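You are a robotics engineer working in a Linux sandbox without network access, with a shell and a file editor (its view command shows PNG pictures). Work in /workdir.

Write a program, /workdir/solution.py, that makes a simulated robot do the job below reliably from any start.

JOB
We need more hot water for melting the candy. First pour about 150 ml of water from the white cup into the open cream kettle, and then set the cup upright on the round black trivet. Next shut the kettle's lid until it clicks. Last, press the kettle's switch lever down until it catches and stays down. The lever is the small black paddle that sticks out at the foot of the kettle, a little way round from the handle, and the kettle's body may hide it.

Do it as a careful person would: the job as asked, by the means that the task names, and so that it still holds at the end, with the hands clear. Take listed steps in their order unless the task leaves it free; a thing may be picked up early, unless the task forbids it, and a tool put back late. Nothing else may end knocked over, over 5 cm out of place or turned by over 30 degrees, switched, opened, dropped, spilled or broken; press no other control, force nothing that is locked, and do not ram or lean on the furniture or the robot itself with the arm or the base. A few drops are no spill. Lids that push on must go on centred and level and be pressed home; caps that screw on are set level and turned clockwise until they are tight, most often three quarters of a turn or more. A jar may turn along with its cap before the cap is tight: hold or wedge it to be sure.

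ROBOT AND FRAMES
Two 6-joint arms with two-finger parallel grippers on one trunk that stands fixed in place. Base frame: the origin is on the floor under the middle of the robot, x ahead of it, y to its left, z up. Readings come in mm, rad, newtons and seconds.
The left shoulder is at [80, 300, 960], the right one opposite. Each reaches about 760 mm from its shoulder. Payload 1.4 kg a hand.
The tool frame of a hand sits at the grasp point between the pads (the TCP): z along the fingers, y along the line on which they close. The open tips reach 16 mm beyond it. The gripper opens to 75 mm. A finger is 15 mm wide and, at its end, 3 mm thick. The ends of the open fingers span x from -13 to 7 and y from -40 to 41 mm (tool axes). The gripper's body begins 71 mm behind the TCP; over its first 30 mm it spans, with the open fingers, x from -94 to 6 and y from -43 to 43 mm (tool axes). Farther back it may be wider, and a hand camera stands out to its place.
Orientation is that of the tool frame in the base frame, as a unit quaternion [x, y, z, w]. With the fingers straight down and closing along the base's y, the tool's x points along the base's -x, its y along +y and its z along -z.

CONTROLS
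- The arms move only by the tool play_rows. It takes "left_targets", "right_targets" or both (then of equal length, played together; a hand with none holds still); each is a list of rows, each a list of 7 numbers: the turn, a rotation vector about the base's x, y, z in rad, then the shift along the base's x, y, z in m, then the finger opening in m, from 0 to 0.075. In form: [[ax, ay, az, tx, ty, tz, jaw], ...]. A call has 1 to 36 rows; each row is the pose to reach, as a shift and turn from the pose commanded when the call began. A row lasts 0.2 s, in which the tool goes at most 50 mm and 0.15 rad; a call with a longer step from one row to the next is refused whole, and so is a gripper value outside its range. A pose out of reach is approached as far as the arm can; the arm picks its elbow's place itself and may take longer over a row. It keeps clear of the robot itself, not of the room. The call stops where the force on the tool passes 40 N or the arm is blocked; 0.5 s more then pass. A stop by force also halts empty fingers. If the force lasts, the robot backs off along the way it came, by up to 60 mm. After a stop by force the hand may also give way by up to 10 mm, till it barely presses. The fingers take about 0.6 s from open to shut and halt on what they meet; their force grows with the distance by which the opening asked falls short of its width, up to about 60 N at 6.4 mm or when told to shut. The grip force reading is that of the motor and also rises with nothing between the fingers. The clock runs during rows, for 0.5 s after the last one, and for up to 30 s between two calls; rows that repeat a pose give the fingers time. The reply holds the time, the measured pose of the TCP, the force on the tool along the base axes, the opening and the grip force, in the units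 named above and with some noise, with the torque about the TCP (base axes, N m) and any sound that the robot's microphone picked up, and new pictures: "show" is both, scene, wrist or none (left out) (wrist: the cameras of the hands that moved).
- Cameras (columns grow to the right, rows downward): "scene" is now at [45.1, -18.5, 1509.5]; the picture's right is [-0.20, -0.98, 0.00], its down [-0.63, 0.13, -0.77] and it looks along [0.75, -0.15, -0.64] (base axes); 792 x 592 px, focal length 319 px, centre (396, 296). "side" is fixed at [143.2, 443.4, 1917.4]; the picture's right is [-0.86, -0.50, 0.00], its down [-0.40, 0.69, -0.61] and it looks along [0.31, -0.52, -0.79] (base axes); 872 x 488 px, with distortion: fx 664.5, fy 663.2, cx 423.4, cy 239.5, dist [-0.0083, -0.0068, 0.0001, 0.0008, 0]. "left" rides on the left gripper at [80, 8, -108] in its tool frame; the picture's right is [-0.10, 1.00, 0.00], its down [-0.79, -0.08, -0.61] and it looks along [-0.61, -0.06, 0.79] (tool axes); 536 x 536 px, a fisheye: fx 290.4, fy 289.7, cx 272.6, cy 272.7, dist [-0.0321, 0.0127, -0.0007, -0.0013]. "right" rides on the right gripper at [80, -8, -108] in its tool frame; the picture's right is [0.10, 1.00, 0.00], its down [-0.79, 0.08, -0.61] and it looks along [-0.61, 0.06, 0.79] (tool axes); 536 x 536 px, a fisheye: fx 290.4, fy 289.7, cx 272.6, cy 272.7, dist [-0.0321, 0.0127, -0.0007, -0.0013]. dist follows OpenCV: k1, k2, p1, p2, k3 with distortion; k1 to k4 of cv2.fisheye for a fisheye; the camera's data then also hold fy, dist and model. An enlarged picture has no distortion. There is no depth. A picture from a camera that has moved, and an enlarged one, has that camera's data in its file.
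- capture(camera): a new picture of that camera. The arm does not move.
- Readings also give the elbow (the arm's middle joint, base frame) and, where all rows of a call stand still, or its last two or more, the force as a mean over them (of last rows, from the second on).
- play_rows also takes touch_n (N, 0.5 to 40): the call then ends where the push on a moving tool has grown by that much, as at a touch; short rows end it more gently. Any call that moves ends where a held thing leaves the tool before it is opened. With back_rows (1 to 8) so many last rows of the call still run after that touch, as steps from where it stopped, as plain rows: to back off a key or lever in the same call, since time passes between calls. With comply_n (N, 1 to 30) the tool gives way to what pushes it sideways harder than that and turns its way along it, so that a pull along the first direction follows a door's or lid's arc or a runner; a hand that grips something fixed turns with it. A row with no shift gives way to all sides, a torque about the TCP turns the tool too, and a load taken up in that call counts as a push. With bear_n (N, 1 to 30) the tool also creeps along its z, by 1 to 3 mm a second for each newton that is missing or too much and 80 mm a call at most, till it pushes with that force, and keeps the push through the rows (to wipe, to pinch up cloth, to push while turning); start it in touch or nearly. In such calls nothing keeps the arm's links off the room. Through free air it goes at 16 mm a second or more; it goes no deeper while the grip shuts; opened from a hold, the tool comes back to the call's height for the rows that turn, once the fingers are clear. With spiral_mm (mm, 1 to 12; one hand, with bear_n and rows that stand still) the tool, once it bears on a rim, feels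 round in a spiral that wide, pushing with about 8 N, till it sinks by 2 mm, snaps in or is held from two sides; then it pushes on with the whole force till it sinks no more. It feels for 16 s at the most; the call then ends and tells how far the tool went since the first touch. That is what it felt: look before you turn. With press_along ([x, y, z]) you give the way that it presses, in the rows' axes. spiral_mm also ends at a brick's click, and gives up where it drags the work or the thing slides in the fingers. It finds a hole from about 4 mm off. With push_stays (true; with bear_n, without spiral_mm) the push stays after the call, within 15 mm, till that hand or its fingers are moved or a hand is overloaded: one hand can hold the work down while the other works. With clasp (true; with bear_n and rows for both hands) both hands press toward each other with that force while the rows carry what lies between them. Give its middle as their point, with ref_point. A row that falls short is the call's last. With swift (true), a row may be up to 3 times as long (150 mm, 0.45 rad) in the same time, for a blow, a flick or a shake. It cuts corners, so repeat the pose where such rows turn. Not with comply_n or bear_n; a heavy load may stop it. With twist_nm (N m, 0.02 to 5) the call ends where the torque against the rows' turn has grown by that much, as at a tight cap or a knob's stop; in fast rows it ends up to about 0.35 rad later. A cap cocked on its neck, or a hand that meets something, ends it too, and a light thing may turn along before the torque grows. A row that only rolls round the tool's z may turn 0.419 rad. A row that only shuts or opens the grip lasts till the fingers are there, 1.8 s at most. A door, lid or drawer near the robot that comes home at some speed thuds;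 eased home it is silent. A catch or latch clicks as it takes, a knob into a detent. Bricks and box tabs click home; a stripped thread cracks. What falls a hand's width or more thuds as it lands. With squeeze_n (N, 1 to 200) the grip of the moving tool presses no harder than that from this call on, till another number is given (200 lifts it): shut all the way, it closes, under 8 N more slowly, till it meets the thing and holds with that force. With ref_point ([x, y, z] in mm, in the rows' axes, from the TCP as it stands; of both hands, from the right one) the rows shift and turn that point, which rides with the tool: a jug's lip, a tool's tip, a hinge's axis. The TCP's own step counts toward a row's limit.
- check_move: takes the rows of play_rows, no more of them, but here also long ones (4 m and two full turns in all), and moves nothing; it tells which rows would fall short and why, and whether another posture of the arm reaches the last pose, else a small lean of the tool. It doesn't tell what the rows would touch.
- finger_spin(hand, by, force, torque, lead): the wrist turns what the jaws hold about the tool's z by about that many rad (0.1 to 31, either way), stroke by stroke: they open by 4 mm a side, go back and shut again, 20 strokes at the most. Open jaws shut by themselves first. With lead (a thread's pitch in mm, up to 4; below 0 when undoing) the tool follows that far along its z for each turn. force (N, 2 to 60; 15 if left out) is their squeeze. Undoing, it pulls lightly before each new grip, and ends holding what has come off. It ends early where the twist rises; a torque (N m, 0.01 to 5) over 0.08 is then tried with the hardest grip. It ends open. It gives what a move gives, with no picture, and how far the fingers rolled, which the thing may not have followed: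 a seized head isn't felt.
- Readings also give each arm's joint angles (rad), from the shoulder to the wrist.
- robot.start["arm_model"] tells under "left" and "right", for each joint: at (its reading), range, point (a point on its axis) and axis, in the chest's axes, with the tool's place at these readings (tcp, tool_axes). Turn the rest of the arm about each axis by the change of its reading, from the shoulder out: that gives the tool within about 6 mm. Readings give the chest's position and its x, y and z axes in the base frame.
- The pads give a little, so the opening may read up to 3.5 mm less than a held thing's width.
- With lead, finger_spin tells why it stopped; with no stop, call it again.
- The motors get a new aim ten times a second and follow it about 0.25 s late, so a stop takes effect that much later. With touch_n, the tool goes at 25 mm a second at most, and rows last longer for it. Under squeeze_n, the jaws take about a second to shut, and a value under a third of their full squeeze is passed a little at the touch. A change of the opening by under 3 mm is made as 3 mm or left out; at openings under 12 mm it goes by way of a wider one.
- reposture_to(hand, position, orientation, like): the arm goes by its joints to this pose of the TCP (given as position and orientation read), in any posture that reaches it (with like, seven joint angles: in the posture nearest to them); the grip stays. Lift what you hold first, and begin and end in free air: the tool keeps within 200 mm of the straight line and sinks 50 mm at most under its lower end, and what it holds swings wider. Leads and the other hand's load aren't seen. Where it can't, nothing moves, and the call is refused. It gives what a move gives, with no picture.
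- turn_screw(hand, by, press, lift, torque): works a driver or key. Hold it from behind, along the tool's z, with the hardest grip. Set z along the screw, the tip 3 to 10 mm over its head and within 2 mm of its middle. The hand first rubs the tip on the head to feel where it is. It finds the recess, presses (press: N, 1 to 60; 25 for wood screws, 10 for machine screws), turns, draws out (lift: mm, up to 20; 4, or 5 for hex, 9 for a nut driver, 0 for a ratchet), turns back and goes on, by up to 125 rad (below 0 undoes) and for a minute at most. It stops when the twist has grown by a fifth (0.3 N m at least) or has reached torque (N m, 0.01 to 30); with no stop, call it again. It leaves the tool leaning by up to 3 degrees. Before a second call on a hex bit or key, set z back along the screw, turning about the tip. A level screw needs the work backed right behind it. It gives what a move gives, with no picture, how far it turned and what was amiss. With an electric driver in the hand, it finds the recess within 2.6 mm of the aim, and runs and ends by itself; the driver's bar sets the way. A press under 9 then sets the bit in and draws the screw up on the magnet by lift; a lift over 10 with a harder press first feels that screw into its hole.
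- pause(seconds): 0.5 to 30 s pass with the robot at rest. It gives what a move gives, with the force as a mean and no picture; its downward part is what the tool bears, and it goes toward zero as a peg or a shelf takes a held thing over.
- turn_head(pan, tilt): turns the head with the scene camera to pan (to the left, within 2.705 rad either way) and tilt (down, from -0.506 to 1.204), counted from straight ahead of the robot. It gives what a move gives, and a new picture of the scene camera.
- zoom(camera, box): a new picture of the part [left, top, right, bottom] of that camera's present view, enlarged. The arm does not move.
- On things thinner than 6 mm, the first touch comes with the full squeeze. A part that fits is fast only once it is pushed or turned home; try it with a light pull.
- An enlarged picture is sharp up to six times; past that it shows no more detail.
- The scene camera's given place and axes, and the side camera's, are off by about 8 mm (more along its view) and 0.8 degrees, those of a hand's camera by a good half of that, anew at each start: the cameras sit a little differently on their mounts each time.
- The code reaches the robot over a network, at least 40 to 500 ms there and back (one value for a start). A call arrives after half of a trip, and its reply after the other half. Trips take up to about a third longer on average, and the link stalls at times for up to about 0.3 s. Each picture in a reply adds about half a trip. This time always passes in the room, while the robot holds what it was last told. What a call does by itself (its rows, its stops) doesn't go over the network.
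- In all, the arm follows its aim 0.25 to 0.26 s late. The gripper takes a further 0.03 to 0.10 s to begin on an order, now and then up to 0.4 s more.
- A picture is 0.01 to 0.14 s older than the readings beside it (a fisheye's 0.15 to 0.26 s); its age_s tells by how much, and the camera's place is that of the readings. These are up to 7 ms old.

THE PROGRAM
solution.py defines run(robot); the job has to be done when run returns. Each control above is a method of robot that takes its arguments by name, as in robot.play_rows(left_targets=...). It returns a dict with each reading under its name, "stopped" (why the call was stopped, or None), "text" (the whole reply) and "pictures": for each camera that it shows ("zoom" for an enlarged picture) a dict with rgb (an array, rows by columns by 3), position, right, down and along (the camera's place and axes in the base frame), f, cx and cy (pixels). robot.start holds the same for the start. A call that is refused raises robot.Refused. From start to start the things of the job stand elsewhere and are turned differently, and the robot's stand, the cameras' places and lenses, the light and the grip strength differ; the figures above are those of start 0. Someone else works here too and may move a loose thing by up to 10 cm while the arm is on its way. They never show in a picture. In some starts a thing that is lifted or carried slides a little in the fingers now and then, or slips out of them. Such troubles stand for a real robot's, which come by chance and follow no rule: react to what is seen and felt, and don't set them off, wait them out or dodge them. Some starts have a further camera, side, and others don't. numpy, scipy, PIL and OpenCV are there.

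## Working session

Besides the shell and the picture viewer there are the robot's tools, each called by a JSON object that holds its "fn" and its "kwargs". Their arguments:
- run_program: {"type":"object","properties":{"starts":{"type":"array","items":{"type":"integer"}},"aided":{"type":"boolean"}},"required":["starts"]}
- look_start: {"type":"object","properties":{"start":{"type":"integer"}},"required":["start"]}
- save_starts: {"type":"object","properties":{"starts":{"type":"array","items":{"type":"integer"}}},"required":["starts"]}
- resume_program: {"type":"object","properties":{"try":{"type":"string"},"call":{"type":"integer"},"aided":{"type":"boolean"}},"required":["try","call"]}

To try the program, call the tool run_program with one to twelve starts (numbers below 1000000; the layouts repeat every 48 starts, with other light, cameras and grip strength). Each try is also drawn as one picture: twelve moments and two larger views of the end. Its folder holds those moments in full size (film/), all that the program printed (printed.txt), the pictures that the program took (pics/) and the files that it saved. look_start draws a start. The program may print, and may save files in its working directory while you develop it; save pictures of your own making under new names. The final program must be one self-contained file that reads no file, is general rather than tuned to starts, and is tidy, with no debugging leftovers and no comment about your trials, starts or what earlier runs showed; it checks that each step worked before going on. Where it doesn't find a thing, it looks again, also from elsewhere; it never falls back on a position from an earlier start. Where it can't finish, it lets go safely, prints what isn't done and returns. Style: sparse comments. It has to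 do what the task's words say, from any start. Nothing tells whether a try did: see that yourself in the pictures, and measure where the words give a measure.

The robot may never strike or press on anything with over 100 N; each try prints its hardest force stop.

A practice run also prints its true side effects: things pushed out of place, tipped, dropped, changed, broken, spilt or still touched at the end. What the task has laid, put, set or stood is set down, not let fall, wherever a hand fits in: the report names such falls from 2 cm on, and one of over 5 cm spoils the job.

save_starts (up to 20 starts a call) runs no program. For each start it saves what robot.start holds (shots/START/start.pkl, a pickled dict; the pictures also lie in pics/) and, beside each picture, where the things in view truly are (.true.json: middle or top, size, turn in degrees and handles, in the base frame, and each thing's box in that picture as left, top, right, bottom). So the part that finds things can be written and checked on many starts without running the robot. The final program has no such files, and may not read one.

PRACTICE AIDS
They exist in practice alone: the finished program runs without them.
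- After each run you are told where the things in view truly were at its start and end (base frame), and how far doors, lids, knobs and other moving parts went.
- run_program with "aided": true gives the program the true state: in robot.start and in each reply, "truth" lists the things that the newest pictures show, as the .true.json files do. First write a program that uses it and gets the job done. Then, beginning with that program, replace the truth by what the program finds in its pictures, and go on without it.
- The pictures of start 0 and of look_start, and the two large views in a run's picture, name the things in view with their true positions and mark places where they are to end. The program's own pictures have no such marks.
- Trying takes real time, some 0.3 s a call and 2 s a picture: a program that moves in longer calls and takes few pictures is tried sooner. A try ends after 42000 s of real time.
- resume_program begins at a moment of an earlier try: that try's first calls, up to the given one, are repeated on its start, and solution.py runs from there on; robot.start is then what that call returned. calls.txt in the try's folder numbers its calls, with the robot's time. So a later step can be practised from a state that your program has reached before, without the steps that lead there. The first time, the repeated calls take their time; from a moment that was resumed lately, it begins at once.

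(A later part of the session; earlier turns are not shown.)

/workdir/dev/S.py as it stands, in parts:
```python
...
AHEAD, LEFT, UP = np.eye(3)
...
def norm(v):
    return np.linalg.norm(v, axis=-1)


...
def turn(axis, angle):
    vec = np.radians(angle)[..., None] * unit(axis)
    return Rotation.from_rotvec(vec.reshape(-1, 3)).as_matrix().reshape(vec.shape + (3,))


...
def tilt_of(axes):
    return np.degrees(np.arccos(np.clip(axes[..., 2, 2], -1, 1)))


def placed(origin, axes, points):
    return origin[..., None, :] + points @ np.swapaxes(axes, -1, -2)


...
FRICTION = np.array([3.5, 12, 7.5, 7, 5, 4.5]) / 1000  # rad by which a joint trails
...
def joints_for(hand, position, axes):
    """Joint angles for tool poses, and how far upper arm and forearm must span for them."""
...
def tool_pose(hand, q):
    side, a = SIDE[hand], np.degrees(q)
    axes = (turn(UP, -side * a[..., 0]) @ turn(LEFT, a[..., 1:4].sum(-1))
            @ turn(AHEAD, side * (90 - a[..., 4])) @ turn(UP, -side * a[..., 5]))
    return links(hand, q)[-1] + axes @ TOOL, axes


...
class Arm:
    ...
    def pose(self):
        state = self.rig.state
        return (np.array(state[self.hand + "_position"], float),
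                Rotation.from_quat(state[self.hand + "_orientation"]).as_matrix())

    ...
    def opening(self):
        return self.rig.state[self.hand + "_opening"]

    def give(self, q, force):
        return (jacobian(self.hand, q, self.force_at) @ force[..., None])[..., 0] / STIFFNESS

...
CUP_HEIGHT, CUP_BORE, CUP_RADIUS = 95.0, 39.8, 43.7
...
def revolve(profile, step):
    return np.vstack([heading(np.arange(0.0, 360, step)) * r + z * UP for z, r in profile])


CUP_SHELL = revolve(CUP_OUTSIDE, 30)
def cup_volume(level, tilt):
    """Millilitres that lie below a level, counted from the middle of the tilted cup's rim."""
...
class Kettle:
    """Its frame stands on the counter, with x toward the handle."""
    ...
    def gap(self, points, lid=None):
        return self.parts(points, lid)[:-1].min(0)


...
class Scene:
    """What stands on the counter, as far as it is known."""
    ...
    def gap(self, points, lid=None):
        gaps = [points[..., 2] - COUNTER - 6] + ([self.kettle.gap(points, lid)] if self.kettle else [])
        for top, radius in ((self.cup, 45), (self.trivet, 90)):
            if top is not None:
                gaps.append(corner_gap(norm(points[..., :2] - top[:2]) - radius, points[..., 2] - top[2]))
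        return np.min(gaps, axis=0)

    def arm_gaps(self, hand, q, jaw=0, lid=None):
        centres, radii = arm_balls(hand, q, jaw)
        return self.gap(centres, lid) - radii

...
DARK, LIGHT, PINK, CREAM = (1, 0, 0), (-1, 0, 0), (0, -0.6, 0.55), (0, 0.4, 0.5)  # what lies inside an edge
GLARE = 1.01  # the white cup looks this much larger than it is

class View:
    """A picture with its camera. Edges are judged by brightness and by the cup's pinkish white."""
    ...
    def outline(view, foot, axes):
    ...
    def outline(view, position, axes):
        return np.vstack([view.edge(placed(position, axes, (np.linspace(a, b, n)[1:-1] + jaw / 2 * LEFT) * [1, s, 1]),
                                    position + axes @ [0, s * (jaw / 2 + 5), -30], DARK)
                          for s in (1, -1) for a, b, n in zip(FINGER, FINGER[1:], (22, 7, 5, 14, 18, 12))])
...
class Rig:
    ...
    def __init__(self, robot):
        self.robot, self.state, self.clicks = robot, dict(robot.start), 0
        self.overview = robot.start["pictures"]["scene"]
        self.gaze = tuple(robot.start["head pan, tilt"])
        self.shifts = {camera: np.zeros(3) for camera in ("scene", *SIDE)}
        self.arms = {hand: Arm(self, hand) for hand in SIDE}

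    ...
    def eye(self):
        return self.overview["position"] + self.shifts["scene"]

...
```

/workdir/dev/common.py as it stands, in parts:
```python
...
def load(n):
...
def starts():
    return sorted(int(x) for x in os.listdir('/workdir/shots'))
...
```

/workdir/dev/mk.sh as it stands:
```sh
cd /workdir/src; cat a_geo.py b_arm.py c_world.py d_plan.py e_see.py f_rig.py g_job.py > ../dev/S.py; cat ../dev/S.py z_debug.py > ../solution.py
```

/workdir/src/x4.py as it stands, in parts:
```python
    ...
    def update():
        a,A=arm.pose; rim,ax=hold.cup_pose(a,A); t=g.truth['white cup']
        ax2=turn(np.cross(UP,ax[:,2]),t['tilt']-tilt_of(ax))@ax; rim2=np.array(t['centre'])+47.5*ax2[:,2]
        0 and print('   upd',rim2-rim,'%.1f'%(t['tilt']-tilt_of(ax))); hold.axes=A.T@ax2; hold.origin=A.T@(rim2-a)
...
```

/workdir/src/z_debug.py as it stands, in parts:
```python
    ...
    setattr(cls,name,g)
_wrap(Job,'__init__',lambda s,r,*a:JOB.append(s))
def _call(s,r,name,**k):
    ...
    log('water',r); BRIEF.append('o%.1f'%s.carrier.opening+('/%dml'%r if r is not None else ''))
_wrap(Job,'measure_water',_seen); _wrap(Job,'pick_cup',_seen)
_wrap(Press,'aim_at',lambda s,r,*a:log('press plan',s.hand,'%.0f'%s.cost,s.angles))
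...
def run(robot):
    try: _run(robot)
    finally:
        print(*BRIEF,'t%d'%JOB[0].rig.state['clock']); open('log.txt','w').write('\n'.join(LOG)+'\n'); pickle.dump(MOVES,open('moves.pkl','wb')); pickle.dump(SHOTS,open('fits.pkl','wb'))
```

```bash
cd /workdir/dev; sed -i 's/lambda s,r,\*a:/lambda s,r,*a,**k:/g' ../src/z_debug.py; sh mk.sh; cat > mock.py <<'E'
"""Dry run of the control flow with a perfect arm and stubbed vision: mock.py starts..."""
import sys,os,io,contextlib; from common import *; import S; from S import *
os.makedirs('/tmp/mock',exist_ok=True); os.chdir('/tmp/mock')
class Robot:
    class Refused(Exception): pass
    def __init__(s,n,dk=(0,0)):
        s.start,T=load(n); s.st=dict(s.start); d=np.r_[dk,0]
        s.K=Kettle(np.array(T['kettle']['centre'][:2]+[910.])+[11,-30,0]+d,turn(UP,110.))
        s.cup=(np.array(T['white cup']['centre'][:2]+[1005.])+d,np.eye(3)); s.triv=np.array(T['trivet']['centre'][:2]+[910.])+d
        s.water=200.; s.held=None; s.gap=99; s.cupgap=99; s.off=0; s.t=0; s.clicked=set()
    def reply(s,text='',**p): return dict(s.st,stopped=None,text=text,pictures=p,clock=s.t)
    def capture(s,camera): return s.reply(**{camera:s.start['pictures'][camera]})
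    def zoom(s,camera,box): return s.reply(zoom=s.start['pictures'][camera])
    def turn_head(s,**k): return s.capture('scene')
    def play_rows(s,**k):
        (key,rows),=k.items(); h=key.split('_')[0]; p0=np.array(s.st[h+'_position'],float); A0=Rotation.from_quat(s.st[h+'_orientation']); text=''
        assert 0<len(rows)<=36; job=S.JOB[-1]; arm=job.rig.arms[h]; p0,A0=tool_pose(h,arm.aim); A0=Rotation.from_matrix(A0)
        names=[sys._getframe(i).f_code.co_name for i in range(1,10)]
        for r in rows:
            p=p0+1000*np.array(r[3:6]); A=(Rotation.from_rotvec(r[:3])*A0).as_matrix(); s.t+=.2
            q=joints_for(h,p,A)[0]; q=q+arm.give(q,arm.force)-FRICTION*arm.drag; p,A=tool_pose(h,q); jaw=r[6]*1000
            if jaw==0 and not s.held and 'pick_cup' in names: s.held=(h,(s.cup[0]-p)@A,A.T@s.cup[1])
            if s.held and s.held[0]==h:
                if jaw>10: s.held=None; s.cup=(np.r_[s.cup[0][:2],1023. if norm((s.cup[0]-s.triv)[:2])<90 else 1005.],np.eye(3))
                else:
                    jaw=8.; s.cup=(p+A@s.held[1],A@s.held[2]); t=tilt_of(s.cup[1]); w=cup_volume(2-CUP_BORE*np.sin(np.radians(t)),t)
                    s.cupgap=min(s.cupgap,s.K.gap(placed(*s.cup,CUP_SHELL)).min())
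                    if w<s.water: s.water=w; R=placed(*s.cup,revolve([(0,42)],5)); s.off=max(s.off,norm((R[R[:,2].argmin()]-s.K.mouth)[:2]))
            elif jaw==0 and 'grip' in names: jaw=21.
            if 'travel' in names and jaw>0: s.gap=min(s.gap,Scene(s.K).arm_gaps(h,q,jaw).min())
            if jaw==0 and 'travel' not in names: s.K.lid=3.
        if 'press' in names and arm.force[2]>12: text='heard: click'
        s.st.update({h+'_position':p,h+'_orientation':Rotation.from_matrix(A).as_quat(),h+'_opening':jaw}); return s.reply(text)
def align(v,outline,o,A,*a):
    n=outline.__qualname__
    if 'kettle' in n: return R.K.foot+0,R.K.axes,.6
    if 'cup' in n: return R.cup[0],Rotation.align_vectors([R.cup[1][:,2]],[A[:,2]])[0].as_matrix()@A,.6
    return (R.triv if 'arc' in n else o),A,.6
def kettle_outline(lid,step=3):
    def kettle(v,f,A): return np.full((5,8),-abs(lid-R.K.lid))
    return kettle
S.View.align=align; S.kettle_outline=kettle_outline; S.View.fit=lambda v,e,b:e[:,0]; S.View.shows=lambda v,p:np.ones(len(p),bool)
S.likely_places=lambda *a:[np.array([500.,0,910])]; S.water_in=lambda *a:R.water; S.glows=lambda *a:True
exec(open('/workdir/src/z_debug.py').read(),S.__dict__)
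for a in sys.argv[1:]:
    n,*dk=map(int,a.split(',')); R=Robot(n,dk or (0,0)); del S.JOB[:],S.BRIEF[:],S.LOG[:],S.SHOTS[:]
    with contextlib.redirect_stdout(io.StringIO()) as f: S.run(R)
    out=f.getvalue().split('\n')
    print(a,R.K.foot[:2].astype(int),*[o for o in out[:-2] if 'Poured' not in o],*[b.split()[0].split(':')[0] for b in S.BRIEF if b[0] in 'lre' and b!='lit'],'gap%d cup%d off%d left%d t%d'%(R.gap,R.cupgap,R.off,R.water,R.t),flush=True)
E
(python3 mock.py 10 15 27 13 0 32 > /tmp/m1 2>&1 & python3 mock.py 1 8 16 12 27,0,50 27,0,100 > /tmp/m2 2>&1; wait); cat /tmp/m1 /tmp/m2 | tail -20
```

```text
10 [611 200] Done. l30 l l gap38 cup21 off12 left35 t112
15 [611 150] Done. l35 r35 l l gap41 cup22 off13 left35 t137
27 [661  50] Done. r25 l l gap33 cup13 off31 left34 t118
13 [611 100] Done. r30 l l gap41 cup12 off25 left34 t114
0 [561  50] Done. r35 l l gap49 cup15 off15 left34 t109
32 [611 100] Done. r30 l l gap41 cup15 off24 left34 t115
1 [561 150] Done. r35 l l gap44 cup15 off27 left35 t108
8 [611   0] Done. r35 r l gap43 cup15 off14 left34 t117
16 [561 100] Done. r35 l l gap48 cup18 off17 left34 t104
12 [611 150] Done. l35 r35 l l gap41 cup25 off15 left35 t138
27,0,50 [661 100] Done. l35 r35 l l gap30 cup24 off23 left35 t143
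27,0,100 [661 150] Done. l30 r35 l l gap28 cup22 off14 left35 t141
```

{"fn": "run_program", "kwargs": {"starts": [10,15,27,13]}}

```text
start 10: the program ran to its end; ended at 330 s after 108 calls; force stops 0; side effects: none; picture: runs/023_start10/film.png
truly, at the start (base frame, mm): white cup middle [423.0, 59.0, 958.0], turned 104.0 degrees; kettle middle [600.0, 230.0, 1024.0], turned 110.0 degrees; trivet middle [464.0, -171.0, 919.0], turned 17.0 degrees; kettle lid middle [592.0, 250.0, 1182.0], turned to 82.0 degrees (shut 0.0, open 82.0); kettle switch middle [683.0, 285.0, 948.0], turned to 0.0 degrees (shut 0.0, open 14.0); oven temperature dial middle [365.0, 503.0, 816.0], turned to -0.0 degrees (shut 0.0, open 260.0); hob four zone key middle [472.0, 543.0, 916.0], slid to -0.0 (shut 0.0, open 2.0); kettle base middle [611.0, 200.0, 921.0], turned -71.0 degrees; hob three zone key middle [472.0, 583.0, 916.0], slid to -0.0 (shut 0.0, open 2.0); hob two zone key middle [472.0, 623.0, 916.0], slid to -0.0 (shut 0.0, open 2.0); hob one zone key middle [472.0, 663.0, 916.0], slid to -0.0 (shut 0.0, open 2.0); kitchen unit cupboard door middle [427.0, 95.0, 515.0], turned to 0.0 degrees (shut 0.0, open 94.0)
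truly, at the end (base frame, mm): white cup middle [465.0, -175.0, 976.0], turned 75.0 degrees; kettle middle [600.0, 227.0, 1024.0], turned 112.0 degrees; trivet middle [464.0, -171.0, 919.0], turned 17.0 degrees; kettle lid middle [610.0, 201.0, 1125.0], turned to -0.0 degrees (shut 0.0, open 82.0); kettle switch middle [679.0, 285.0, 939.0], turned to 14.0 degrees (shut 0.0, open 14.0); hob four zone key middle [472.0, 543.0, 916.0], slid to -0.0 (shut 0.0, open 2.0); oven temperature dial middle [365.0, 503.0, 816.0], turned to -0.0 degrees (shut 0.0, open 260.0); hob three zone key middle [472.0, 583.0, 916.0], slid to -0.0 (shut 0.0, open 2.0); hob two zone key middle [472.0, 623.0, 916.0], slid to -0.0 (shut 0.0, open 2.0); hob one zone key middle [472.0, 663.0, 916.0], slid to -0.0 (shut 0.0, open 2.0); hob plus key middle [472.0, 723.0, 916.0], slid to -0.0 (shut 0.0, open 2.0)
truly, parts that move: kettle lid turns from 0 (shut) to 82 (open) degrees: 82 at the start, -0 to 82 on the way, -0 at the end; kettle switch turns from 0 (shut) to 14 (open) degrees: 0 at the start, 0 to 14 on the way, 14 at the end; oven temperature dial turns from 0 (shut) to 260 (open) degrees: -0 at the start, -0 to -0 on the way, -0 at the end; hob four zone key slides from 0 (shut) to 2 (open) mm: -0 at the start, -0 to -0 on the way, -0 at the end; hob three zone key slides from 0 (shut) to 2 (open) mm: -0 at the start, -0 to -0 on the way, -0 at the end; hob two zone key slides from 0 (shut) to 2 (open) mm: -0 at the start, -0 to -0 on the way, -0 at the end; hob one zone key slides from 0 (shut) to 2 (open) mm: -0 at the start, -0 to -0 on the way, -0 at the end; kitchen unit cupboard door turns from 0 (shut) to 94 (open) degrees: 0 at the start, 0 to 0 on the way, 0 at the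 end
Poured about 164 ml.
Setback: the lever did not catch
Setback: the lever did not catch
Done.
l30 189ml o9.6 o9.6/200ml low:find_kettle=0.40 o9.1/36ml l:click16N STOP@73 err20@75 UNLIT STOP@89 err16@91 UNLIT err17@93 l:click10N lit err15@107 t330

start 15: the program ran to its end; ended at 304 s after 114 calls; force stops 0; side effects: none; picture: runs/023_start15/film.png
truly, at the start (base frame, mm): white cup middle [427.0, -19.0, 958.0], turned -75.0 degrees; kettle middle [600.0, 180.0, 1024.0], turned 110.0 degrees; trivet middle [472.0, -222.0, 919.0], turned -154.0 degrees; kettle lid middle [592.0, 200.0, 1182.0], turned to 82.0 degrees (shut 0.0, open 82.0); kettle switch middle [683.0, 235.0, 948.0], turned to 0.0 degrees (shut 0.0, open 14.0); oven temperature dial middle [365.0, 453.0, 816.0], turned to -0.0 degrees (shut 0.0, open 260.0); hob four zone key middle [472.0, 493.0, 916.0], slid to -0.0 (shut 0.0, open 2.0); hob three zone key middle [472.0, 533.0, 916.0], slid to -0.0 (shut 0.0, open 2.0); hob two zone key middle [472.0, 573.0, 916.0], slid to -0.0 (shut 0.0, open 2.0); kettle base middle [611.0, 150.0, 921.0], turned -71.0 degrees; hob one zone key middle [472.0, 613.0, 916.0], slid to -0.0 (shut 0.0, open 2.0); hob plus key middle [472.0, 673.0, 916.0], slid to -0.0 (shut 0.0, open 2.0)
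truly, at the end (base frame, mm): white cup middle [479.0, -224.0, 976.0], turned -117.0 degrees; kettle middle [600.0, 180.0, 1024.0], turned 110.0 degrees; trivet middle [472.0, -222.0, 919.0], turned -154.0 degrees; kettle lid middle [609.0, 153.0, 1125.0], turned to -0.0 degrees (shut 0.0, open 82.0); kettle switch middle [682.0, 234.0, 939.0], turned to 14.0 degrees (shut 0.0, open 14.0); hob four zone key middle [472.0, 493.0, 916.0], slid to -0.0 (shut 0.0, open 2.0); hob three zone key middle [472.0, 533.0, 916.0], slid to -0.0 (shut 0.0, open 2.0); oven temperature dial middle [365.0, 453.0, 816.0], turned to -0.0 degrees (shut 0.0, open 260.0); hob two zone key middle [472.0, 573.0, 916.0], slid to -0.0 (shut 0.0, open 2.0); hob one zone key middle [472.0, 613.0, 916.0], slid to -0.0 (shut 0.0, open 2.0); hob plus key middle [472.0, 673.0, 916.0], slid to -0.0 (shut 0.0, open 2.0); hob minus key middle [472.0, 713.0, 916.0], slid to -0.0 (shut 0.0, open 2.0)
truly, parts that move: kettle lid turns from 0 (shut) to 82 (open) degrees: 82 at the start, -0 to 82 on the way, -0 at the end; kettle switch turns from 0 (shut) to 14 (open) degrees: 0 at the start, 0 to 14 on the way, 14 at the end; oven temperature dial turns from 0 (shut) to 260 (open) degrees: -0 at the start, -0 to -0 on the way, -0 at the end; hob four zone key slides from 0 (shut) to 2 (open) mm: -0 at the start, -0 to -0 on the way, -0 at the end; hob three zone key slides from 0 (shut) to 2 (open) mm: -0 at the start, -0 to -0 on the way, -0 at the end; hob two zone key slides from 0 (shut) to 2 (open) mm: -0 at the start, -0 to -0 on the way, -0 at the end; hob one zone key slides from 0 (shut) to 2 (open) mm: -0 at the start, -0 to -0 on the way, -0 at the end; hob plus key slides from 0 (shut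) to 2 (open) mm: -0 at the start, -0 to -0 on the way, -0 at the end
Poured about 164 ml.
Setback: the cup has slipped out
Done.
l35 191ml o9.7 o9.7/196ml o9.0/32ml r35 24ml o7.0 STOP@53 err159@53 r35 25ml o7.7 l:click14N l:click6N lit t304

start 27: the program ran to its end; ended at 395 s after 138 calls; force stops 0; side effects: spilled 105 ml or g; something was spilt; picture: runs/023_start27/film.png
truly, at the start (base frame, mm): white cup middle [462.0, -26.0, 958.0], turned 175.0 degrees; kettle middle [650.0, 80.0, 1024.0], turned 110.0 degrees; trivet middle [614.0, -344.0, 919.0], turned 175.0 degrees; kettle lid middle [642.0, 100.0, 1182.0], turned to 82.0 degrees (shut 0.0, open 82.0); kettle switch middle [733.0, 135.0, 948.0], turned to 0.0 degrees (shut 0.0, open 14.0); oven temperature dial middle [415.0, 353.0, 816.0], turned to 0.0 degrees (shut 0.0, open 260.0); hob three zone key middle [522.0, 433.0, 916.0], slid to -0.0 (shut 0.0, open 2.0); hob two zone key middle [522.0, 473.0, 916.0], slid to -0.0 (shut 0.0, open 2.0); hob one zone key middle [522.0, 513.0, 916.0], slid to -0.0 (shut 0.0, open 2.0); hob plus key middle [522.0, 573.0, 916.0], slid to -0.0 (shut 0.0, open 2.0); hob minus key middle [522.0, 613.0, 916.0], slid to -0.0 (shut 0.0, open 2.0); oven mode dial middle [415.0, 693.0, 816.0], turned to -0.0 degrees (shut 0.0, open 270.0); hob power key middle [522.0, 653.0, 916.0], slid to -0.0 (shut 0.0, open 2.0); kettle base middle [661.0, 50.0, 921.0], turned -71.0 degrees; oven door middle [444.0, 523.0, 530.0], turned to -0.0 degrees (shut 0.0, open 88.0)
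truly, at the end (base frame, mm): white cup middle [517.0, -44.0, 958.0], turned 102.0 degrees; kettle middle [650.0, 80.0, 1024.0], turned 110.0 degrees; trivet middle [614.0, -344.0, 919.0], turned 175.0 degrees; kettle lid middle [659.0, 53.0, 1128.0], turned to 2.8 degrees (shut 0.0, open 82.0); kettle switch middle [733.0, 135.0, 948.0], turned to 0.0 degrees (shut 0.0, open 14.0); hob two zone key middle [522.0, 473.0, 916.0], slid to -0.0 (shut 0.0, open 2.0); hob one zone key middle [522.0, 513.0, 916.0], slid to -0.0 (shut 0.0, open 2.0); hob three zone key middle [522.0, 433.0, 916.0], slid to -0.0 (shut 0.0, open 2.0); hob four zone key middle [522.0, 393.0, 916.0], slid to -0.0 (shut 0.0, open 2.0); hob plus key middle [522.0, 573.0, 916.0], slid to -0.0 (shut 0.0, open 2.0); oven temperature dial middle [415.0, 353.0, 816.0], turned to 0.0 degrees (shut 0.0, open 260.0); hob minus key middle [522.0, 613.0, 916.0], slid to -0.0 (shut 0.0, open 2.0); hob power key middle [522.0, 653.0, 916.0], slid to -0.0 (shut 0.0, open 2.0); oven mode dial middle [415.0, 693.0, 816.0], turned to -0.0 degrees (shut 0.0, open 270.0)
truly, parts that move: kettle lid turns from 0 (shut) to 82 (open) degrees: 82 at the start, 2.8 to 82 on the way, 2.8 at the end; kettle switch turns from 0 (shut) to 14 (open) degrees: 0 at the start, 0 to 0 on the way, 0 at the end; oven temperature dial turns from 0 (shut) to 260 (open) degrees: 0 at the start, 0 to 0 on the way, 0 at the end; hob three zone key slides from 0 (shut) to 2 (open) mm: -0 at the start, -0 to -0 on the way, -0 at the end; hob two zone key slides from 0 (shut) to 2 (open) mm: -0 at the start, -0 to -0 on the way, -0 at the end; hob one zone key slides from 0 (shut) to 2 (open) mm: -0 at the start, -0 to -0 on the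 way, -0 at the end; hob plus key slides from 0 (shut) to 2 (open) mm: -0 at the start, -0 to -0 on the way, -0 at the end; hob minus key slides from 0 (shut) to 2 (open) mm: -0 at the start, -0 to -0 on the way, -0 at the end
Setback: the kettle is not open
Setback: the kettle is not open
Setback: the kettle is not open
Setback: the kettle is not open
Setback: the cup has slipped out
Not done: pouring the water, standing the cup on the trivet, shutting the lid, switching the kettle on.
r25 192ml o6.9 o6.5/199ml r25 192ml low:pick_cup=0.45 o8.1 o7.2/201ml r25 192ml o7.9 o7.8/200ml r25 191ml o7.4 o6.8/201ml o5.9/61ml r30 55ml STOP@135 err18@135 t394

start 13: the program ran to its end; ended at 401 s after 145 calls; force stops 0; side effects: none; picture: runs/023_start13/film.png
truly, at the start (base frame, mm): white cup middle [460.0, -90.0, 958.0], turned 180.0 degrees; kettle middle [600.0, 130.0, 1024.0], turned 110.0 degrees; trivet middle [481.0, -300.0, 919.0], turned 117.0 degrees; kettle lid middle [592.0, 150.0, 1182.0], turned to 82.0 degrees (shut 0.0, open 82.0); kettle switch middle [683.0, 185.0, 948.0], turned to 0.0 degrees (shut 0.0, open 14.0); oven temperature dial middle [365.0, 403.0, 816.0], turned to -0.0 degrees (shut 0.0, open 260.0); hob four zone key middle [472.0, 443.0, 916.0], slid to -0.0 (shut 0.0, open 2.0); hob three zone key middle [472.0, 483.0, 916.0], slid to -0.0 (shut 0.0, open 2.0); hob two zone key middle [472.0, 523.0, 916.0], slid to -0.0 (shut 0.0, open 2.0); hob one zone key middle [472.0, 563.0, 916.0], slid to -0.0 (shut 0.0, open 2.0); hob plus key middle [472.0, 623.0, 916.0], slid to -0.0 (shut 0.0, open 2.0); kettle base middle [611.0, 100.0, 921.0], turned -71.0 degrees; hob minus key middle [472.0, 663.0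, 916.0], slid to -0.0 (shut 0.0, open 2.0); hob power key middle [472.0, 703.0, 916.0], slid to -0.0 (shut 0.0, open 2.0); oven mode dial middle [365.0, 743.0, 816.0], turned to -0.0 degrees (shut 0.0, open 270.0)
truly, at the end (base frame, mm): white cup middle [495.0, -87.0, 958.0], turned 176.0 degrees; kettle middle [600.0, 130.0, 1024.0], turned 110.0 degrees; trivet middle [481.0, -300.0, 919.0], turned 117.0 degrees; kettle lid middle [592.0, 150.0, 1182.0], turned to 82.0 degrees (shut 0.0, open 82.0); kettle switch middle [683.0, 185.0, 948.0], turned to 0.0 degrees (shut 0.0, open 14.0); hob three zone key middle [472.0, 483.0, 916.0], slid to -0.0 (shut 0.0, open 2.0); hob four zone key middle [472.0, 443.0, 916.0], slid to -0.0 (shut 0.0, open 2.0); hob two zone key middle [472.0, 523.0, 916.0], slid to -0.0 (shut 0.0, open 2.0); hob one zone key middle [472.0, 563.0, 916.0], slid to -0.0 (shut 0.0, open 2.0); oven temperature dial middle [365.0, 403.0, 816.0], turned to -0.0 degrees (shut 0.0, open 260.0); hob plus key middle [472.0, 623.0, 916.0], slid to -0.0 (shut 0.0, open 2.0); hob minus key middle [472.0, 663.0, 916.0], slid to -0.0 (shut 0.0, open 2.0); hob power key middle [472.0, 703.0, 916.0], slid to -0.0 (shut 0.0, open 2.0); oven mode dial middle [365.0, 743.0, 816.0], turned to -0.0 degrees (shut 0.0, open 270.0)
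truly, parts that move: kettle lid turns from 0 (shut) to 82 (open) degrees: 82 at the start, 82 to 82 on the way, 82 at the end; kettle switch turns from 0 (shut) to 14 (open) degrees: 0 at the start, 0 to 0 on the way, 0 at the end; oven temperature dial turns from 0 (shut) to 260 (open) degrees: -0 at the start, -0 to -0 on the way, -0 at the end; hob four zone key slides from 0 (shut) to 2 (open) mm: -0 at the start, -0 to -0 on the way, -0 at the end; hob three zone key slides from 0 (shut) to 2 (open) mm: -0 at the start, -0 to -0 on the way, -0 at the end; hob two zone key slides from 0 (shut) to 2 (open) mm: -0 at the start, -0 to -0 on the way, -0 at the end; hob one zone key slides from 0 (shut) to 2 (open) mm: -0 at the start, -0 to -0 on the way, -0 at the end; hob plus key slides from 0 (shut) to 2 (open) mm: -0 at the start, -0 to -0 on the way, -0 at the end
Setback: the kettle is not open
Setback: the kettle is not open
Setback: the kettle is not open
Setback: the kettle is not open
Setback: the kettle is not open
Not done: pouring the water, standing the cup on the trivet, shutting the lid, switching the kettle on.
r30 193ml low:pick_cup=0.43 low:pick_cup=0.40 o8.7 o8.7/197ml r30 193ml low:pick_cup=0.44 low:pick_cup=0.41 o8.3 o8.3/198ml r30 193ml low:pick_cup=0.40 o8.5 o8.5/201ml r30 193ml low:pick_cup=0.44 low:pick_cup=0.42 o9.0 o9.0/201ml r30 193ml low:pick_cup=0.44 low:pick_cup=0.38 low:see_held_cup=0.41 o9.4 o9.4/200ml t400
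```

```bash
cd /workdir && wc -l src/*.py && cat src/g_job.py
```

```text
  131 src/a_geo.py
   77 src/b_arm.py
  116 src/c_world.py
  255 src/d_plan.py
  191 src/e_see.py
   60 src/f_rig.py
  377 src/g_job.py
   30 src/x1.py
   30 src/x2.py
   68 src/x3.py
   68 src/x4.py
   27 src/x_rig.py
   48 src/z_debug.py
 1478 total


# ---------------------------------------------------------------- the job

WANTED = 150.0  # ml
REST = np.array([-0.75, -0.3, 1.75, 1.15, np.pi / 2, 0])
GOOD_FIT = 0.37
SHALLOW_GRIP = 4.5  # the deeper the fingers sit on the cup's curved wall, the wider they stand
WELL_PLACED = 45


class Job:
    def __init__(self, robot):
        self.rig, self.scene = Rig(robot), Scene()
        self.carrier = self.hold = self.cup_home = None
        self.water = self.full = None  # ml in the cup now, and before the pouring
        self.misfits = []

    # ---- finding things

    def search(self, name, arcs, last, check):
        found = None if last is None else check(last)
        if found is not None:
            return found
        for view in self.rig.looks():
            for foot in likely_places(view, arcs, COUNTER):
                found = check(foot)
                if found is not None:
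                    return found
        raise Trouble(f"the {name} is not to be seen")

    def close_up(self, point, reach):
        """An enlarged view of something that the cup may hide in part."""
        view = self.rig.close_up(point, reach)
        if self.carrier or self.scene.cup is not None:
            pose = self.hold.cup_pose(*self.carrier.pose) if self.carrier else (self.scene.cup, np.eye(3))
            view.screen(placed(*pose, np.outer([-20, -70], UP)), [48, 45])
        return view

    def find_kettle(self):
        known = self.scene.kettle

        def check(foot):
            def score(axes, lid, step):
                edges = kettle_outline(lid, step)(view, foot, axes)
                edges = edges[view.shows(edges[:, :3])]
                return view.fit(edges, step).mean() if len(edges) else 0

            view = self.close_up(foot + 150 * UP, 200)
            lid = known.lid if known else LID_OPEN
            turns = [known.axes] if known and foot is known.foot else turn(UP, np.arange(0.0, 360, 12))
            axes = max(turns, key=lambda a: score(a, lid, 9))
            foot, axes, fit = view.align(kettle_outline(lid), foot, axes, [25, 25, 25, 0, 0, 10], 1.2)
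            if fit > GOOD_FIT:
                return Kettle(foot, axes, max((LID_AJAR, 45.0, LID_OPEN), key=lambda a: score(axes, a, 3)))

        kettle = self.search("kettle", KETTLE_ARCS, known and known.foot, check)
        if not known:
            # The kettle stands on the counter, which tells how far the camera is off along its view.
            self.rig.shifts["scene"] = (kettle.foot[2] - COUNTER) * (0.7 * heading(bearing(kettle.foot)) - UP)
            kettle = Kettle(kettle.foot + self.rig.shifts["scene"], kettle.axes, kettle.lid)
        elif norm(kettle.at(PADDLE) - known.at(PADDLE)) < 15:
            kettle = Kettle(known.foot, known.axes, kettle.lid)
        self.scene.kettle = kettle
        return kettle

    def find_trivet(self):
        def check(foot):
            view = self.close_up(foot, 130)
            foot, _, fit = view.align(arc_outline(TRIVET_ARCS, 80), foot, np.eye(3), [20, 20, 14, 0, 0, 0], 1.5)
            return foot + TRIVET_TOP * UP if fit > GOOD_FIT else None

        last = self.scene.trivet
        self.scene.trivet = self.search("trivet", TRIVET_ARCS, None if last is None else last - TRIVET_TOP * UP, check)
        return self.scene.trivet

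    def find_cup(self):
        def check(foot):
            view = self.rig.close_up(foot + 55 * UP, 85)
            rim, axes, fit = view.align(cup_outline, foot + CUP_HEIGHT * UP, np.eye(3), [25, 25, 22, 0, 0, 0], 0.5)
            if fit > GOOD_FIT:
                self.water = water_in(view, rim, axes) or min(self.water or 0, 90)
                return rim

        last = self.scene.cup
        self.scene.cup = self.search("cup", CUP_ARCS, None if last is None else last - CUP_HEIGHT * UP, check)
        return self.scene.cup

    def kettle_from(self, arm, kettle):
        """The kettle where this arm's own readings have it."""
        view = self.rig.wrist_view(arm)
        foot, axes, fit = view.align(kettle_outline(kettle.lid), kettle.foot, kettle.axes, [32, 32, 32, 7, 7, 7], 1.2)
        if fit < GOOD_FIT:
            raise Trouble("the kettle is not where it was seen")
        return Kettle(foot, axes, kettle.lid)

    def cup_close_up(self):
        rim, axes = self.hold.cup_pose(*self.carrier.pose)
        return self.rig.close_up(rim - 35 * axes[:, 2], 100)

    def see_held_cup(self, view):
        """Corrects the hold by a view, if the cup shows in it."""
        tool = self.carrier.pose
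        rim, axes, fit = view.align(cup_outline, *self.hold.cup_pose(*tool), [30, 30, 30, 13, 13, 13], 0.5)
        if fit > GOOD_FIT:
            self.hold = self.hold.as_seen(tool, rim, axes)
        return fit > GOOD_FIT

    # ---- moving

    def move(self, arm, path, **how):
        done = arm.follow(path, **how)
        if arm is self.carrier and (arm.opening < 1.5 or "left the" in (self.rig.state["stopped"] or "")):
            rim = self.hold.cup_pose(*arm.pose)[0]
            self.carrier, self.scene.cup = None, np.r_[rim[:2], COUNTER + CUP_HEIGHT]
            raise Trouble("the cup has slipped out")
        if not done:
            raise Trouble(self.rig.state["stopped"] or f"the {arm.hand} arm fell short")

    def travel(self, arm, goal, jaw=None):
        if arm is self.carrier:
            self.move(arm, self.scene.route(arm.hand, arm.q, goal, arm.opening, self.hold), speed=100, spin=16, rest=2)
        else:
            self.move(arm, self.scene.route(arm.hand, arm.q, goal, max(jaw or 0, arm.opening)), jaw=jaw, rest=1)

    def rise(self, arm, height):
        position, axes = arm.pose
        self.move(arm, [joints_for(arm.hand, position + height * UP, axes)[0]], force=0 * UP, speed=60)

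    def withdraw(self):
        """Puts a held cup back, and takes both hands out of the way."""
        if self.carrier:
            self.set_cup_down(lambda: self.cup_home)
        for arm in self.rig.arms.values():
            if arm.force.any():
                arm.grip(max(arm.opening, 40))
                self.rise(arm, 40)
            position = arm.pose[0]
            if not self.scene.kettle and position[2] < COUNTER + 40:
                self.move(arm, [joints_for(arm.hand, position + [-35, 0, 115], tool_axes(0.0, 70.0))[0]])
            if abs(arm.q - REST).max() > 0.1:
                self.travel(arm, REST)

    def line_up(self, spot, plans, height):
        """Brings the best placed hand over spot(kettle), guided by its own camera."""
        plan = min(plans, key=lambda p: p.cost)
        arm, hover = self.rig.arms[plan.hand], plan.hover(self.scene, height)
        arm.force_at = plan.tip
        self.travel(arm, hover, plan.jaw)
        seen = Scene(self.kettle_from(arm, self.scene.kettle))
        plan.aim_at(seen, spot(seen.kettle), [8, 8, 0])
        hover = plan.hover(seen, height)
        self.move(arm, [hover, plan.joints(plan.heights[0] * UP)], speed=60, rest=2)
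        plan.spot = spot(self.kettle_from(arm, seen.kettle))
        return arm, plan, hover

    def press(self, arm, forces, lean=0.0):
        """Bears down harder and harder till something clicks, and eases off again."""
        q, start, clicks = arm.q, arm.pose[0], self.rig.clicks
        ahead = heading(bearing(start - shoulder(arm.hand)))
        for force in forces:
            moved = arm.follow([q], force=force * UP - lean * excess(force - 8) * ahead, lead=3)
            if not moved or self.rig.clicks > clicks or norm(arm.pose[0] - start) > 30:
                break
        arm.follow([q], force=UP, lead=5)

    # ---- the cup

    @property
    def to_keep(self):
        return excess((self.full or self.water) - WANTED)

    def plan_pour(self, hand, hold, earlier=None):
        first, last = spilling_tilt(self.water), spilling_tilt(self.to_keep)
        return Pour(self.scene, hand, hold, first, last, self.rig.eye, earlier and earlier.shape)

    def choose_hold(self, pouring):
        """The hand, hold and pour that cost least. Steep fingers grip deeper, flat ones reach farther."""
        options = []
        for hand in SIDE:
            for slant in (35.0, 30.0, 25.0):
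                hold = Hold(slant)
                taking, leaving = (plan_stand(self.scene, hand, hold, rim)[0]
                                   for rim in (self.scene.cup, self.scene.trivet + CUP_HEIGHT * UP))
                cost = excess(taking - 20) + 2.5 * (35 - slant) + 50 * self.misfits.count((hand, slant))
                cost += min(leaving, 35) if pouring else leaving
                if all(cost + 20 * pouring < option[0] for option in options):
                    plan = self.plan_pour(hand, hold.drooped()) if pouring else None
                    options.append((cost + (plan.cost if plan else 0), hand, hold, plan))
        cost, hand, hold, plan = min(options, key=lambda option: option[0])
        if cost > 200:
            raise Trouble("neither arm reaches far enough with the cup")
        return self.rig.arms[hand], hold, plan

    def pick_cup(self, arm, hold):
        rim = self.scene.cup
        axes = plan_stand(self.scene, arm.hand, hold, rim)[1]

        def above(height):
            return hold.joints(arm.hand, rim + height * axes[:, 2], axes)[0]

        self.travel(arm, above(85), jaw=50)
        for height in (58, 40):
            self.move(arm, [above(height)], speed=60, rest=1)
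            rim, axes, fit = self.rig.wrist_view(arm).align(cup_outline, rim, axes, [32, 32, 32, 6, 6, 0], 0.6)
            if fit < GOOD_FIT:
                raise Trouble("the cup is not where it was seen")
        self.move(arm, [above(30), above(10)], speed=40)
        too_high = np.clip(hold.cup_pose(*arm.pose)[0][2] - rim[2] - 10, -4, 4)
        self.move(arm, [above(-2 - too_high)], speed=25)
        arm.grip(0, 6)
        if not SHALLOW_GRIP < arm.opening < 14:
            arm.grip(50)
            self.rise(arm, 60)
            raise Trouble("the fingers missed the cup's wall")
        self.carrier, self.hold, self.cup_home, self.scene.cup = arm, hold, self.scene.cup, None
        arm.force_at = hold.origin - 55 * hold.axes[:, 2]
        self.move(arm, [above(35)], force=cup_weight(self.water), lead=4, speed=50)
        if not self.see_held_cup(self.rig.wrist_view(arm)):
            raise Trouble("the cup does not show in the hand")

    def set_cup_down(self, place, rim=None):
        """Stands the cup with its rim at place(), which is asked again once the cup is over it."""
        arm, rim = self.carrier, place() if rim is None else rim

        def above(height):
            return self.hold.joints(arm.hand, rim + height * UP, axes)[0]

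        for _ in range(3):
            axes = plan_stand(self.scene, arm.hand, self.hold, rim)[1]
            self.travel(arm, above(45))
            aimed, rim = rim, place()
            if norm(rim - aimed) < 20:
                break
        self.see_held_cup(self.cup_close_up())
        self.move(arm, [above(32), above(20)], speed=50, spin=15, rest=1)
        self.see_held_cup(self.cup_close_up())
        for height in range(0, -35, -5):
            arm.follow([above(height)], speed=25)
            if self.hold.cup_pose(*arm.pose)[0][2] - rim[2] > height + 6:
                break
        self.carrier, self.scene.cup = None, rim
        arm.follow([above(height + 4)], force=0 * UP, lead=4)
        arm.grip(14)
        arm.grip(40, 3)
        self.rise(arm, 55)

    def measure_water(self, plan, tilts):
        """Shows the held cup to the head camera, at each of these tilts till water is seen in it."""
        arm = self.carrier
        for tilt in tilts:
            near = plan.joints(plan.knots[:1])[0]
            self.travel(arm, plan_showing(self.scene, arm.hand, self.hold, tilt, self.rig.eye, near))
            view = self.cup_close_up()
            if not self.see_held_cup(view):
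                raise Trouble("the cup does not show in the hand")
            water = water_in(view, *self.hold.cup_pose(*arm.pose))
            if water:
                return water
        return 0.0

    # ---- the steps

    def pour(self):
        self.withdraw()
        self.find_kettle(), self.find_trivet(), self.find_cup()
        arm, hold, plan = self.choose_hold(pouring=True)
        self.pick_cup(arm, hold)
        showing = [min(plan.knots[0], 32)]
        self.water = self.measure_water(plan, showing)
        lag = 3.5  # the cup tilts less than the hand, as it gives in the pinch
        for _ in range(6):
            if self.full and self.water < self.to_keep + 10:
                print(f"Poured about {self.full - self.water:.0f} ml.")
                return
            if (self.full or self.water) < 0.85 * WANTED:
                raise Trouble("too little water shows in the cup")
            if self.find_kettle().lid < LID_OPEN:
                raise Trouble("the kettle is not open")
            plan, opening = self.plan_pour(arm.hand, self.hold, plan), arm.opening
            if plan.cost > 100:
                self.misfits.append((arm.hand, hold.slant))
                raise Trouble("the cup does not reach over the kettle in this hold")
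            if opening < SHALLOW_GRIP:
                raise Trouble("the cup has slid in the fingers")
            tilt, before = spilling_tilt(self.to_keep) + lag, self.water
            path = plan.joints(np.linspace(plan.knots[0], tilt, 12))
            self.travel(arm, path[0])
            steady = bool(opening - arm.opening < 1.2)
            if steady:
                self.full = self.full or before
                self.move(arm, path, speed=60, spin=16, force=cup_weight(self.to_keep), rest=8)
                self.move(arm, path[-2::-1], speed=60, spin=18)
            self.water = self.measure_water(plan, showing + [tilt - 22] * steady)
            if steady:
                lag = min(tilt - spilling_tilt(self.water) - 1, lag + 5) if before - self.water > 4 else lag + 2
        raise Trouble("the water does not run as it should")

    def stand_cup(self):
        def trivet(looking=True):
            return (self.find_trivet() if looking else self.scene.trivet) + CUP_HEIGHT * UP

        if not self.carrier or plan_stand(self.scene, self.carrier.hand, self.hold, trivet(False))[0] > 40:
            self.withdraw()
            if norm((self.find_cup() - trivet())[:2]) < WELL_PLACED:
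                return
            self.pick_cup(*self.choose_hold(pouring=False)[:2])
        self.set_cup_down(trivet, trivet(False))
        self.withdraw()
        if norm((self.find_cup() - trivet())[:2]) > WELL_PLACED:
            raise Trouble("the cup is off the middle of the trivet")

    def shut_lid(self):
        def knob(kettle):
            return kettle.on_lid(KNOB, LID_AJAR)

        clicks = self.rig.clicks
        if self.find_kettle().lid > LID_AJAR:
            _, hand, path = min((plan_sweep(self.scene, hand) for hand in SIDE), key=lambda plan: plan[0])
            self.travel(self.rig.arms[hand], path[0], jaw=0)
            self.move(self.rig.arms[hand], path, speed=50)
            self.scene.kettle.lid = LID_AJAR
            self.withdraw()
            if self.find_kettle().lid > LID_AJAR:
                raise Trouble("the lid did not come down")
        if self.rig.clicks == clicks:
            plans = [Press(self.scene, hand, knob(self.scene.kettle), 60.0, 0, [24, -5], 1) for hand in SIDE]
            arm, plan, hover = self.line_up(knob, plans, 55)
            self.move(arm, [plan.joints(16 * UP), plan.joints(-2 * UP)], speed=35)
            self.move(arm, [plan.joints(-2 * UP)], force=2.5 * UP, lead=3)
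            arm.grip(0, 5)
            if arm.opening > 8:
                self.press(arm, (8, *range(12, 33, 2)), lean=0.25)
            arm.grip(plan.jaw)
            self.move(arm, [plan.joints(24 * UP), hover], force=0 * UP, speed=60)
            self.withdraw()
        if self.rig.clicks == clicks:
            raise Trouble("the lid did not click")

    def switch_on(self):
        def paddle(kettle):
            return kettle.at(PADDLE)

        self.find_kettle().lid = 0.0
        plans = [Press(self.scene, hand, paddle(self.scene.kettle), 75.0, -SIDE[hand], [32, 5, -8], 115)
                 for hand in SIDE]
        arm, plan, hover = self.line_up(paddle, plans, 70)
        clicks = self.rig.clicks
        self.move(arm, [plan.joints(20 * UP), plan.joints(5 * UP)], speed=25)
        self.press(arm, (3, 6, *range(10, 31, 4)))
        self.move(arm, [plan.joints(32 * UP)], force=0 * UP, speed=40, rest=1)
        lit = glows(self.rig.wrist_view(arm), plan.spot)
        self.move(arm, [hover], speed=60)
        self.withdraw()
        if not lit and self.rig.clicks == clicks:
            raise Trouble("the lever did not catch")

    def attempt(self, step):
        for setbacks in range(5):
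            try:
                if setbacks:
                    self.withdraw()
                step()
                return True
            except (Trouble, self.rig.robot.Refused) as trouble:
                print(f"Setback: {trouble}")
        return False


def run(robot):
    job = Job(robot)
    steps = [(job.pour, "pouring the water"), (job.stand_cup, "standing the cup on the trivet"),
             (job.shut_lid, "shutting the lid"), (job.switch_on, "switching the kettle on")]
    while steps and job.attempt(steps[0][0]):
        steps.pop(0)
    undone = [name for _, name in steps] + ([] if job.attempt(job.withdraw) else ["taking the hands clear"])
    print("Not done: " + ", ".join(undone) + "." if undone else "Done.")
```

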